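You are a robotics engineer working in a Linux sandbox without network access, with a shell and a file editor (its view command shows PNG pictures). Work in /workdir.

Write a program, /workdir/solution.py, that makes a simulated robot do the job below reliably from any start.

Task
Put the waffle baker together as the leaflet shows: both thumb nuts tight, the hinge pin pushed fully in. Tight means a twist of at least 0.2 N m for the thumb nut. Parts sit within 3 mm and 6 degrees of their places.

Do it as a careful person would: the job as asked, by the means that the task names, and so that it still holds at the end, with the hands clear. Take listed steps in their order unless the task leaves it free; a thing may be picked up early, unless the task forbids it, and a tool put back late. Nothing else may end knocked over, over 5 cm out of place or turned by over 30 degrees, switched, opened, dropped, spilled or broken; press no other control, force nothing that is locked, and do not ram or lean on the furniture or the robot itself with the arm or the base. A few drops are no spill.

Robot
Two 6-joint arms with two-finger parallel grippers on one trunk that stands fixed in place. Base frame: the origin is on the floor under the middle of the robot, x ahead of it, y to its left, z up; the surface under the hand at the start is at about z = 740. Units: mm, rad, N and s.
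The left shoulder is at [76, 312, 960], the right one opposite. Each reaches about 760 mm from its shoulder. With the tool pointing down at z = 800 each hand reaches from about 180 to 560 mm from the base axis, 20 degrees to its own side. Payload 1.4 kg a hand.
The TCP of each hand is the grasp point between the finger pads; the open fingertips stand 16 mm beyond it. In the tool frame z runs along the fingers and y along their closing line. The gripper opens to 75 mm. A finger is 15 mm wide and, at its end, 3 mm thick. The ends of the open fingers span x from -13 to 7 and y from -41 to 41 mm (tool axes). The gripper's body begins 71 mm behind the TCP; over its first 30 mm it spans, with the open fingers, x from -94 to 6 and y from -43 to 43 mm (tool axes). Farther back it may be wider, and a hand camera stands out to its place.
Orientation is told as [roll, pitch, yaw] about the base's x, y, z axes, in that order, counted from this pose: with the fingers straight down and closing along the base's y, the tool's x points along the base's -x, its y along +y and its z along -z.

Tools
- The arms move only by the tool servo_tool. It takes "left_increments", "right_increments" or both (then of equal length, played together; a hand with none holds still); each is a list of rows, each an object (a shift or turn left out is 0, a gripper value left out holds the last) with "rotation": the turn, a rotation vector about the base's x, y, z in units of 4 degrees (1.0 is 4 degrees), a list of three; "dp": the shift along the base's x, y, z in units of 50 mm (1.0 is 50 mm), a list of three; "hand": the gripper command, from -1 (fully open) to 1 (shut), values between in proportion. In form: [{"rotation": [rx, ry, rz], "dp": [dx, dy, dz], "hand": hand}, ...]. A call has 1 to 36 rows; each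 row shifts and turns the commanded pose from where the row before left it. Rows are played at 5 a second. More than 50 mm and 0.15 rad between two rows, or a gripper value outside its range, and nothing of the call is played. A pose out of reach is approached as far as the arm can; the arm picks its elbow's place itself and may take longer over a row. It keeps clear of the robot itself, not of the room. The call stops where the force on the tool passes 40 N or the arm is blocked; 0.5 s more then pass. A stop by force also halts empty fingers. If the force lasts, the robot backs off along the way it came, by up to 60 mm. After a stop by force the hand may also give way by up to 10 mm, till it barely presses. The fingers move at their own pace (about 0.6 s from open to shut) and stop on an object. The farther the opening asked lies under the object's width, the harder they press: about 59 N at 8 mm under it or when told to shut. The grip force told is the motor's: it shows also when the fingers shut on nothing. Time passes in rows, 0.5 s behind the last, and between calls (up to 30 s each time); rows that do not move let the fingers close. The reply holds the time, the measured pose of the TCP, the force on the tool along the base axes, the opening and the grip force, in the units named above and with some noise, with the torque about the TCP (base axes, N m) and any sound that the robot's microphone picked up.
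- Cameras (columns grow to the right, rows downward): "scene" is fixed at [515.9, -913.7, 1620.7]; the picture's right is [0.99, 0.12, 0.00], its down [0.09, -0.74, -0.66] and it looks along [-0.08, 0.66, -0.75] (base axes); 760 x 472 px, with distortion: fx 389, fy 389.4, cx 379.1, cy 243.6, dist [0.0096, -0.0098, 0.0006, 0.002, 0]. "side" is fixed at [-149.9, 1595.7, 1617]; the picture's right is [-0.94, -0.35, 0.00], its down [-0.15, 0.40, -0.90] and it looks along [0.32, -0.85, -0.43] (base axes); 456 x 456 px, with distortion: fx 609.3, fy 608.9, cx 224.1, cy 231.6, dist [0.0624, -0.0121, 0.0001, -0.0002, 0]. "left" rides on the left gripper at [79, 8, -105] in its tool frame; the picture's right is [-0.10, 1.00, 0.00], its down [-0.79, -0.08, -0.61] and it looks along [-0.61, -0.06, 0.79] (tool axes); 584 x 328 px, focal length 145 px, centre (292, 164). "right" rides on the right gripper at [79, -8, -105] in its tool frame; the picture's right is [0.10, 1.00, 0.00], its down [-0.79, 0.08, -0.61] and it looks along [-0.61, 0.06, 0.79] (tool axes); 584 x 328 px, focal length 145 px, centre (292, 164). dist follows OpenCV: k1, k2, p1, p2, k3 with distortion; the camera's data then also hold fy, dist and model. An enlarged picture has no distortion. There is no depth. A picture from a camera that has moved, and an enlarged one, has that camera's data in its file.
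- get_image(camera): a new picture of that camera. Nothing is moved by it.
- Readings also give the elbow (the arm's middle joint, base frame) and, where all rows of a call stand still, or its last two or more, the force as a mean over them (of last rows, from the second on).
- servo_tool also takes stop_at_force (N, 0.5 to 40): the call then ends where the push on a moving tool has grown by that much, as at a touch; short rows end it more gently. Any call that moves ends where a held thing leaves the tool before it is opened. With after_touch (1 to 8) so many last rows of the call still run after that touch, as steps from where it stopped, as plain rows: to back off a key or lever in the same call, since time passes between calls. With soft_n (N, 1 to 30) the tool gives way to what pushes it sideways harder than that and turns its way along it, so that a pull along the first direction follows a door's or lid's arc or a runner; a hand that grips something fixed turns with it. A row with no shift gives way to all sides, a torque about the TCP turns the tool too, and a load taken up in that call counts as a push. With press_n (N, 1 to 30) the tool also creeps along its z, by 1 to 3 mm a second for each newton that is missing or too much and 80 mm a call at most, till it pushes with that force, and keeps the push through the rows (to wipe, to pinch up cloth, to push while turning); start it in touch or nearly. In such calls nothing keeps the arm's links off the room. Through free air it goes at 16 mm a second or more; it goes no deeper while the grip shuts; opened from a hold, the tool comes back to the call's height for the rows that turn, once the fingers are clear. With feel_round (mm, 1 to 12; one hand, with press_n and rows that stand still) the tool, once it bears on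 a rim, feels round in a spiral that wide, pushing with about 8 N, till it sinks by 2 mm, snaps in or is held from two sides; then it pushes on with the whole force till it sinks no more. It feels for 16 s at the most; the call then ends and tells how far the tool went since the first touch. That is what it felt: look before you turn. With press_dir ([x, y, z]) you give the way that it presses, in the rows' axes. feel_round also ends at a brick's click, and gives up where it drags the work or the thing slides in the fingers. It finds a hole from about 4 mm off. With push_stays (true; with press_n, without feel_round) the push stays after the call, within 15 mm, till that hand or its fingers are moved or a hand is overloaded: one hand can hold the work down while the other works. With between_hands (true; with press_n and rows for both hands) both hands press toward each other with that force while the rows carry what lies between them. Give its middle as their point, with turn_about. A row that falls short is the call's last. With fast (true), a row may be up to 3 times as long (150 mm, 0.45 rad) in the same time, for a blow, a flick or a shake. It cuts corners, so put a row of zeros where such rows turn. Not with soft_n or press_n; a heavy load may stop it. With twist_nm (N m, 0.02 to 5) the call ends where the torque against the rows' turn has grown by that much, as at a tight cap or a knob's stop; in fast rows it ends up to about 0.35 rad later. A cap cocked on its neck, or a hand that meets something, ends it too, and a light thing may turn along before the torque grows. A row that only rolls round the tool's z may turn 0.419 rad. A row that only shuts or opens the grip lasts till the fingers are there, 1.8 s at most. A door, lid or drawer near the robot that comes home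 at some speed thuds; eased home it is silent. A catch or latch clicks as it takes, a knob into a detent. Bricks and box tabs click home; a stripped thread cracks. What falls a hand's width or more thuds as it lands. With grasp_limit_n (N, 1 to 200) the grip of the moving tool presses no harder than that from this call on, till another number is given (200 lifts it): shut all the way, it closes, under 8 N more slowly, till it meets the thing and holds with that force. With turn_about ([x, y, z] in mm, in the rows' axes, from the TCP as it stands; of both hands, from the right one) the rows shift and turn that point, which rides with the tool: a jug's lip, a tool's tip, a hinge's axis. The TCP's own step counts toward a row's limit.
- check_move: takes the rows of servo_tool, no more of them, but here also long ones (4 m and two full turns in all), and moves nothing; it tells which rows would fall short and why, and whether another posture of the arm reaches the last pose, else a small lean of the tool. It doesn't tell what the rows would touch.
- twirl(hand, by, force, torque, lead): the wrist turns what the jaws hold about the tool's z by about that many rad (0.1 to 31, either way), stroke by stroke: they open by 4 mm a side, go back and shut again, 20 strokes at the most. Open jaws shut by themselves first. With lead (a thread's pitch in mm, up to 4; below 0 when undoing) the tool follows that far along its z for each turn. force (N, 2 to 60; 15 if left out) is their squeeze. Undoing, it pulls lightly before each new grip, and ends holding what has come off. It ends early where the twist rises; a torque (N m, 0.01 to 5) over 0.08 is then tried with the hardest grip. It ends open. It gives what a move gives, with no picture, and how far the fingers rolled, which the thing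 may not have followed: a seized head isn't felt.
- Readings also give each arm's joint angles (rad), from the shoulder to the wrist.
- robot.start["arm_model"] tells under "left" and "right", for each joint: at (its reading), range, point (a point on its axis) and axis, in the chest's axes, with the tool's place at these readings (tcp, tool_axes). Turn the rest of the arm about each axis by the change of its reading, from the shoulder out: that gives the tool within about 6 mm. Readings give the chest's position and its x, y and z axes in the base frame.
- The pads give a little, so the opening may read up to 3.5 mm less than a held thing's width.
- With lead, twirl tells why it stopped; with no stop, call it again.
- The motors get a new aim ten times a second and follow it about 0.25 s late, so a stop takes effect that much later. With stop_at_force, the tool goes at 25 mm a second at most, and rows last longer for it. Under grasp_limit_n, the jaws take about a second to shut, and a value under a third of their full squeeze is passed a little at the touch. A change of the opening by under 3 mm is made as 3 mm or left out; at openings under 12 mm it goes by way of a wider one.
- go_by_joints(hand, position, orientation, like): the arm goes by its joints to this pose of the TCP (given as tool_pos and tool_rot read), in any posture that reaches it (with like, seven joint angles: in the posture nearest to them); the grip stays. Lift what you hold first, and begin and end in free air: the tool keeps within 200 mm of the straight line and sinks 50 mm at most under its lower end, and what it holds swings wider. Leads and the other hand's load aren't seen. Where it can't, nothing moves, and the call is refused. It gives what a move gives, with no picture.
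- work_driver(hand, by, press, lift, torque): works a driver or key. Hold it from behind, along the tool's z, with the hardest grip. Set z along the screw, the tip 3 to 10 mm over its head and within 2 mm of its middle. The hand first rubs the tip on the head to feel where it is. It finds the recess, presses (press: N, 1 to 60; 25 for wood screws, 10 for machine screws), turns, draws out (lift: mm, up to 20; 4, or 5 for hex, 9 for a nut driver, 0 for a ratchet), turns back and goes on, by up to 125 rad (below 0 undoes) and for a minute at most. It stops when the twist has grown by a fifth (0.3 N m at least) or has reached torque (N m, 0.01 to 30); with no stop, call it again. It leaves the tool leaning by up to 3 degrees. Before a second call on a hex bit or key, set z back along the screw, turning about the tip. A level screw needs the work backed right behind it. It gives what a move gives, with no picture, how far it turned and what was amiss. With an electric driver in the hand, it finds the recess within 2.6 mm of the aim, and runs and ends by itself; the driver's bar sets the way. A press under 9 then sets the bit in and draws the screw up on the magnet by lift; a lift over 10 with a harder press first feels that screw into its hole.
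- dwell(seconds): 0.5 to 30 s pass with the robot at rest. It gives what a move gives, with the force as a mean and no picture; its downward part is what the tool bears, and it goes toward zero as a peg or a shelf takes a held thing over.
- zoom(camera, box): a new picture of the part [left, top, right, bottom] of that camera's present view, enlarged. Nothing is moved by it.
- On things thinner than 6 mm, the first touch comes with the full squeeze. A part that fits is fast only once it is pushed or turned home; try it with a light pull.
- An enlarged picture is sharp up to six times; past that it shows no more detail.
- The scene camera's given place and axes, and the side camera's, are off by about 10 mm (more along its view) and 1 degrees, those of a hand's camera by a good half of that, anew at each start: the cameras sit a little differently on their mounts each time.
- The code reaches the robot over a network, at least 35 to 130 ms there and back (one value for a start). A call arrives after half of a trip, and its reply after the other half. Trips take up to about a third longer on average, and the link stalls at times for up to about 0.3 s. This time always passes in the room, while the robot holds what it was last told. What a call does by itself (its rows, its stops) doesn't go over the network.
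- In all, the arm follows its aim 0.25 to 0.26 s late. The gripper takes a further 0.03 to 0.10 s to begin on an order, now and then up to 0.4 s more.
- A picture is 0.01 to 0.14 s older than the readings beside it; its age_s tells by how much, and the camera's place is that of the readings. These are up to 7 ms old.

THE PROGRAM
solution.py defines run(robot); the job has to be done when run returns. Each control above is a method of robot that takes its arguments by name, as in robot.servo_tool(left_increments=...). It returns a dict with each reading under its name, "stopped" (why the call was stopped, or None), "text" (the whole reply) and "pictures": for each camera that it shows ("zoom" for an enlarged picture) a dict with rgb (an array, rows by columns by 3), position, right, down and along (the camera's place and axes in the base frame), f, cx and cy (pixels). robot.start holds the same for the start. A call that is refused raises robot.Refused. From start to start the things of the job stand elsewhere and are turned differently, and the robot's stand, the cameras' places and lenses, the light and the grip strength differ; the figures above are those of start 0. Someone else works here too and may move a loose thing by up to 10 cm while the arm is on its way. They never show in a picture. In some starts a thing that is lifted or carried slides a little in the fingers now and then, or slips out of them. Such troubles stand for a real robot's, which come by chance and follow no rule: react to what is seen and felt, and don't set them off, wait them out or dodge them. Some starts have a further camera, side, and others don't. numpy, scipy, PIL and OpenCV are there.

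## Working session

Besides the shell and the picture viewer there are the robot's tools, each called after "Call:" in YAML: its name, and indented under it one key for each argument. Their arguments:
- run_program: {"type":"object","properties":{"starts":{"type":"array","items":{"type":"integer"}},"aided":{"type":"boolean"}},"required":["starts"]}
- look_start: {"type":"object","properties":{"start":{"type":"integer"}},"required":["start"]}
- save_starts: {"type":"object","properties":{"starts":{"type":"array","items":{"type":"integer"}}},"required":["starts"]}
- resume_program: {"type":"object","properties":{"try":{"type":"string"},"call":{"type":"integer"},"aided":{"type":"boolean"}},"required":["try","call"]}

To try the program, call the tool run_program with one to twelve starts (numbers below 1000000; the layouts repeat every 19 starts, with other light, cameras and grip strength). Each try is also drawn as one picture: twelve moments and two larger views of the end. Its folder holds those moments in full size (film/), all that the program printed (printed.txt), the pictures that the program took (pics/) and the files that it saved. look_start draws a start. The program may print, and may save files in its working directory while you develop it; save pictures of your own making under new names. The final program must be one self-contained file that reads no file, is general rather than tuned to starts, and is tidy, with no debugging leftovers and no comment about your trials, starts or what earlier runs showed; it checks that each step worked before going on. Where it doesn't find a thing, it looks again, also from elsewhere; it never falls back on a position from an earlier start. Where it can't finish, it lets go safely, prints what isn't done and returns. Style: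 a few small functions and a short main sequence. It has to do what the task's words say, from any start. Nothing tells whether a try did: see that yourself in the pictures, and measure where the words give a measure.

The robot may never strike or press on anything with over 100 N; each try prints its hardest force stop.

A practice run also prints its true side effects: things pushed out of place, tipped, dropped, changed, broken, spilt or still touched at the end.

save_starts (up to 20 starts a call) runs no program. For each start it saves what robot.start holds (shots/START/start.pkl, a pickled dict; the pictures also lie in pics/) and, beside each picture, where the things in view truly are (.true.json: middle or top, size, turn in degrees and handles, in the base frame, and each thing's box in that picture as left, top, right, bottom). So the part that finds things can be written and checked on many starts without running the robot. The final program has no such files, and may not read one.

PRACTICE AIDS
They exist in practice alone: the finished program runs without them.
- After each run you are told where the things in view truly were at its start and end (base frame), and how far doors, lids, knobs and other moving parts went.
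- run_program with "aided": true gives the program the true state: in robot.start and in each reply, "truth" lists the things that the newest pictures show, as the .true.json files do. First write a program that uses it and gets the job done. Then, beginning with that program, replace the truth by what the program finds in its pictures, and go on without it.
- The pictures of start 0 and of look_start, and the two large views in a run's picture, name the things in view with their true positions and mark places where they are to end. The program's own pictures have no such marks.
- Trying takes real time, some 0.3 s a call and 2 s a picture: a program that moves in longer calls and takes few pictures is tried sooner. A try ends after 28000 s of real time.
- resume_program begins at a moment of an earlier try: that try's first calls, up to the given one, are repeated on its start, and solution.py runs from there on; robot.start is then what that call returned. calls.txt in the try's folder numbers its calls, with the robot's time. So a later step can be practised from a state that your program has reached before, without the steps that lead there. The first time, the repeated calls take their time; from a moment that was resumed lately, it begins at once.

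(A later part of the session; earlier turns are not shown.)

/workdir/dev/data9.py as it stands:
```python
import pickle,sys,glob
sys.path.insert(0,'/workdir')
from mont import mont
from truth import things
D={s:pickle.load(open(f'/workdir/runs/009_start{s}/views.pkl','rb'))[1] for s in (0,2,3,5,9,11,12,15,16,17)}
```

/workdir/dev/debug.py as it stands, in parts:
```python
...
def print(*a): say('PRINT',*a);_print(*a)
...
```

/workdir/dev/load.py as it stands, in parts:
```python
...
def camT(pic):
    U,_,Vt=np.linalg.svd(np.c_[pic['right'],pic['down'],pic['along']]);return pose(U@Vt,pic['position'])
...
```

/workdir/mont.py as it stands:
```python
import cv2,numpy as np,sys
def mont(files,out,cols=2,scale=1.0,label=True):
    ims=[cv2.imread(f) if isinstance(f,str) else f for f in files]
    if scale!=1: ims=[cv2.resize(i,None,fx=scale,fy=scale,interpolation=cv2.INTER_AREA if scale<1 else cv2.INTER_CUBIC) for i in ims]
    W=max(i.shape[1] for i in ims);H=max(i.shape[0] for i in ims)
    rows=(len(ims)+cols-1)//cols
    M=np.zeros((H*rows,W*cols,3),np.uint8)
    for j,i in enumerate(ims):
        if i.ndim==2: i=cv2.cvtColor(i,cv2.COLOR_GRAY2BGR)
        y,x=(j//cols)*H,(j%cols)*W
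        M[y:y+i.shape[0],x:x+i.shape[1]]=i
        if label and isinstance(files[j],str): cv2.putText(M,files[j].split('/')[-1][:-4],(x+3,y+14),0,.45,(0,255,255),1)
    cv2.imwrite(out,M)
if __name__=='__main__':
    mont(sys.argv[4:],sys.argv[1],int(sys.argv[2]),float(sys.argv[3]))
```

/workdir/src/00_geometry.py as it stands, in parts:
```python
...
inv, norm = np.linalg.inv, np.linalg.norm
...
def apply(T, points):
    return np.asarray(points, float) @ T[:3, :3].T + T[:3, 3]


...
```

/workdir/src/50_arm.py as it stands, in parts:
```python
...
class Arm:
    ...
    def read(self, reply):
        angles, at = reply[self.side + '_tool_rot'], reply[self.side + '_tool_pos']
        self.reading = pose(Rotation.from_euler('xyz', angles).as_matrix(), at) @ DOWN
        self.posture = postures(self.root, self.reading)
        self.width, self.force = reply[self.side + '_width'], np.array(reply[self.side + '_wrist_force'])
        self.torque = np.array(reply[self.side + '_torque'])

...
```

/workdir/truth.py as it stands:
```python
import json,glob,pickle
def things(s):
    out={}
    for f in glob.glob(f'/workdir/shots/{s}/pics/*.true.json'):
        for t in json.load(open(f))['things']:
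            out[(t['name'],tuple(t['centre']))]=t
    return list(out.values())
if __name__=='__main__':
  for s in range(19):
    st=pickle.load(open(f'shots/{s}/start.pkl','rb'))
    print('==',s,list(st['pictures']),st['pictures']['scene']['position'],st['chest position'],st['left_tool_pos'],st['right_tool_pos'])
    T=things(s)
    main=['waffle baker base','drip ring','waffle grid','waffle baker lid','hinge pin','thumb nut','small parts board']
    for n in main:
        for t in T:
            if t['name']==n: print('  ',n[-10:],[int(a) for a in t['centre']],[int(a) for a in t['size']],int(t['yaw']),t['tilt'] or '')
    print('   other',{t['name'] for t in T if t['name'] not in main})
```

View /workdir/v/a.png

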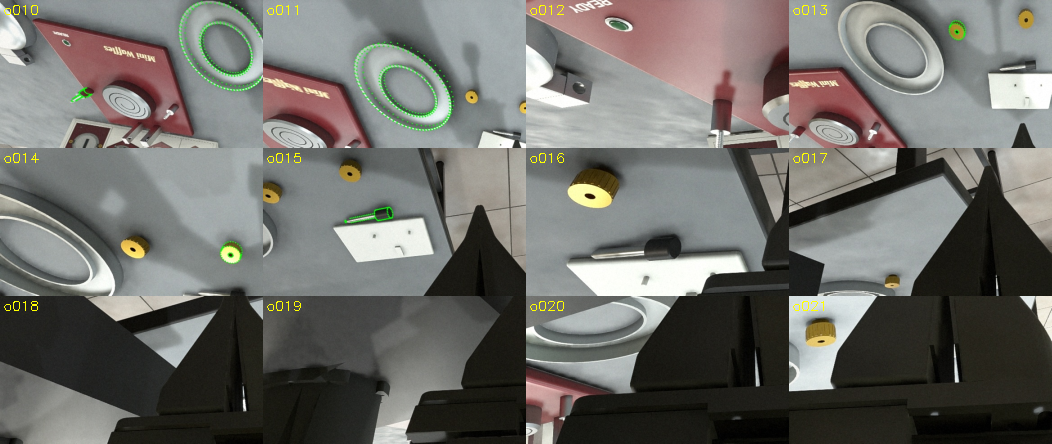

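```bash
cd /workdir && cat > dev/b2.py <<'E'
exec(open('/workdir/dev/load.py').read())
from data9 import D
print(type(D[2]),[ (k if isinstance(D[2],dict) else (k[0] if isinstance(k,tuple) else k.keys())) for k in D[2]][:24])
E
python3 dev/b2.py; cat dev/show9.py | head -20; ls runs/007_start10
```

```text
<class 'list'> [dict_keys(['pic', 'side', 'p', 'R', 'w', 'truth', 'keys', 'kind']), dict_keys(['pic', 'side', 'p', 'R', 'w', 'truth', 'keys', 'kind']), dict_keys(['pic', 'side', 'p', 'R', 'w', 'truth', 'keys', 'kind', 'spot']), dict_keys(['pic', 'side', 'p', 'R', 'w', 'truth', 'keys', 'kind', 'spot']), dict_keys(['pic', 'side', 'p', 'R', 'w', 'truth', 'keys', 'kind', 'spot']), dict_keys(['pic', 'side', 'p', 'R', 'w', 'truth', 'keys', 'kind', 'spot']), dict_keys(['pic', 'side', 'p', 'R', 'w', 'truth', 'keys', 'kind', 'spot']), dict_keys(['pic', 'side', 'p', 'R', 'w', 'truth', 'keys', 'kind', 'spot']), dict_keys(['pic', 'side', 'p', 'R', 'w', 'truth', 'keys', 'kind', 'at']), dict_keys(['pic', 'side', 'p', 'R', 'w', 'truth', 'keys', 'kind', 'at']), dict_keys(['pic', 'side', 'p', 'R', 'w', 'truth', 'keys', 'kind', 'at']), dict_keys(['pic', 'side', 'p', 'R', 'w', 'truth', 'keys', 'kind', 'at']), dict_keys(['pic', 'side', 'p', 'R', 'w', 'truth', 'keys', 'kind', 'at']), dict_keys(['pic', 'side', 'p', 'R', 'w', 'truth', 'keys', 'kind']), dict_keys(['pic', 'side', 'p', 'R', 'w', 'truth', 'keys', 'kind']), dict_keys(['pic', 'side', 'p', 'R', 'w', 'truth', 'keys', 'kind', 'spot']), dict_keys(['pic', 'side', 'p', 'R', 'w', 'truth', 'keys', 'kind', 'spot']), dict_keys(['pic', 'side', 'p', 'R', 'w', 'truth', 'keys', 'kind', 'spot']), dict_keys(['pic', 'side', 'p', 'R', 'w', 'truth', 'keys', 'kind', 'spot']), dict_keys(['pic', 'side', 'p', 'R', 'w', 'truth', 'keys', 'kind', 'spot']),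 dict_keys(['pic', 'side', 'p', 'R', 'w', 'truth', 'keys', 'kind', 'spot'])]
from search9 import *
B=Belief();ims=[]
for a in sys.argv[1:]:
    n,s,j=a.split(',');o=D[int(s)][int(j)];p=Part(B,n,globals()[n+'_shape']())
    cam=camT(o['pic']);v=View(o['pic'],inv(cam)@pose(o['R'],o['p']),o['w'])
    cells=np.array([(x,y,750) for x in range(150,760,60) for y in range(-750,751,60)])
    c=apply(inv(cam),cells);uv=v.pixels(c);m=30*v.focal/c[:,2:]
    cells=cells[((uv>-m)&(uv<np.array([584,328])+m)).all(1)&(c[:,2]>50)][:,:2]
    sp=np.diag(doubt((5,5,10),(3,3,4))**2);f=candidates(v,cam,p,cells);im=None
    for t in things(int(s)):
        if names.get(t['name'])==n: im=draw(v,p.shape,inv(cam)@truepose(t),img=im,col=(255,0,0))
    if f: im=draw(v,p.shape,fit(v,p.shape,inv(cam)@f[0][1],sp)[1],img=im)
    cv2.putText(im,a+str([round(float(q),2) for q,_ in f[:4]]),(5,20),0,.6,(0,255,255),2);ims.append(im)
mont(ims,'/workdir/v/a.png',3,.7)
calls.txt
film.png
printed.txt
solution.py
views.pkl
```

```bash
cd /workdir && cat > dev/b2.py <<'E'
exec(open('/workdir/dev/load.py').read())
from data9 import D
ims=[]
for s in (2,12,16,11,0,3):
    b=[t for t in things(s) if 'board' in t['name']][0]['centre'];best=None
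    for o in D[s]:
        cam=camT(o['pic']);c=apply(inv(cam),b);u=c[:2]/c[2]*o['pic']['f']+[o['pic']['cx'],o['pic']['cy']]
        if c[2]>0 and 60<u[0]<524 and 30<u[1]<270:
            m=o['pic']['f']/c[2]
            if best is None or m>best[0]: best=(m,o)
    if best: im=best[1]['pic']['rgb'][:,:,::-1].copy();cv2.putText(im,str(s),(5,25),0,.9,(0,0,255),2);ims.append(im)
mont(ims,'/workdir/v/a.png',3,.65)
E
python3 dev/b2.py
```

```text
(no output)
```

View /workdir/v/a.png

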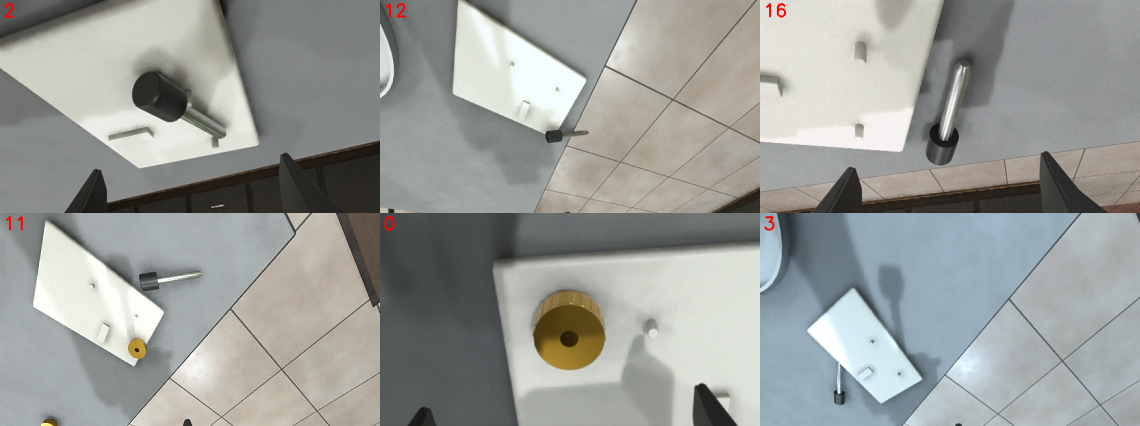

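```bash
cd /workdir && ls runs/012_start5/ | tr '\n' ' ' | tail -c 300; grep -E "grid|down|width|lifted|in hand|plan" runs/012_start5/log.txt | cut -c1-170 | tail -32 | head -22
```

```text
011.jpg o012.jpg o013.jpg o014.jpg o015.jpg o016.jpg o017.jpg o018.jpg o019.jpg o020.jpg o021.jpg o022.jpg o023.jpg o024.jpg o025.jpg o026.jpg o027.jpg o028.jpg o029.jpg o030.jpg o031.jpg o032.jpg o033.jpg o034.jpg o035.jpg o036.jpg o037.jpg o038.jpg o039.jpg pics printed.txt solution.py states.pkl c20 o9 r grid q0.66 n319 inn [-1.3 -0.5 -0.1 0 -0.1 0] at [-111.2 -440.5 0.4 0.1 0 107.6] err [-8.2 -7.2 0] tilt 0
c22 o10 r grid q0.60 n502 inn [2 2.2 -0.2 0 0.1 0] at [-111.1 -439.7 0.5 -0.1 0 -72.2] err [-7.9 -7 0] tilt 0
c49 plan 0.81 [-27 81.3 22.8 0 -40 15]
c57 down [-0.4 -0.5 -0.8 -0.1 0 0.2] [0.8 0.3 1.5] [0.5 -0.3 0.5 0 0 0]
c58 down [-0.4 -0.5 -0.9 -0.1 0 0.2] [0.2 -0.4 1.2]
c59 width 1.70 [-0.4 1.1 1] 55.50
c60 lifted [3.2 -1.8 2.6 -0.5 -1 0.2] [3.7 -2.2 -4.7] 1.70
c61 in hand [-1.6 -0.8 2.1 -0.5 -0.3 -0.2]
c86 plan 1.00 [0 -12.8 26.5 0 -10 90]
c88 o30 r grid q0.54 n397 inn [-0.1 -0.7 0.7 -0.2 -0.2 -0.1] at [-112.9 -440.2 0.4 -0.1 0 -72.4] err [-2.9 -2.1 0] tilt 0
c91 o31 r grid q0.53 n365 inn [-0.5 0.6 0.1 0 0 0] at [-112.7 -439.8 0.4 -0.1 -0.1 -72.4] err [-2.5 -1.8 0] tilt 0
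c93 down [0.3 -0.3 -4.1 0.1 0.1 0] [1.4 0.2 10.4] [0 -0.2 -0.9 0 0 0]
c94 down [0.4 -0.3 -4.1 0.1 0.1 0] [1.1 -0.4 9.5]
c95 width 3.20 [-0.4 -0.1 9.3] 55.00
c96 lifted [2.4 -1.5 3.9 -0.3 -0.3 0.1] [-0.9 -0.2 -4.9] 3.20
c97 o32 r grid* q0.54 n314 inn [-0.4 -0.3 -0.8 -0.6 0 0] at [-116.3 -438.5 25.5 -1.2 0.2 -72.5] err [-2.8 -3 1] tilt 1
c97 in hand [0 -0.3 4.9 0.7 0 0]
c102 o33 r grid* q0.50 n310 inn [0 0 0 0 0 0] at [0.2 -0.5 95 -0.2 -0.3 0.1] err [-2.1 3.7 2.9] tilt 0
c104 o34 r grid* q0.50 n312 inn [0 0 0 0 0 0.1] at [-0.2 0.3 77.1 -0.1 -0.1 0.3] err [-0.9 0.1 0] tilt 0
c106 o35 r grid* q0.50 n313 inn [0 0.1 -0.1 0.1 0 0] at [-0.1 0.5 76.3 0 -0.2 0.4] err [-1 -0.7 0.2] tilt 0
c108 o36 r grid* q0.51 n312 inn [0.1 0 0 0 0 0] at [0.1 0.5 71.7 0.1 -0.4 0.4] err [-0.7 -0.7 0.6] tilt 0
c110 o37 r grid* q0.49 n313 inn [0 0 0 -0.1 0 0] at [-0.9 0.9 61.6 0 -0.3 0.3] err [-1.7 -0.3 0.5] tilt 0
```

```bash
cd /workdir && python3 mont.py v/a.png 2 1 runs/012_start5/o032.jpg runs/012_start5/o034.jpg
```

```text
(no output)
```

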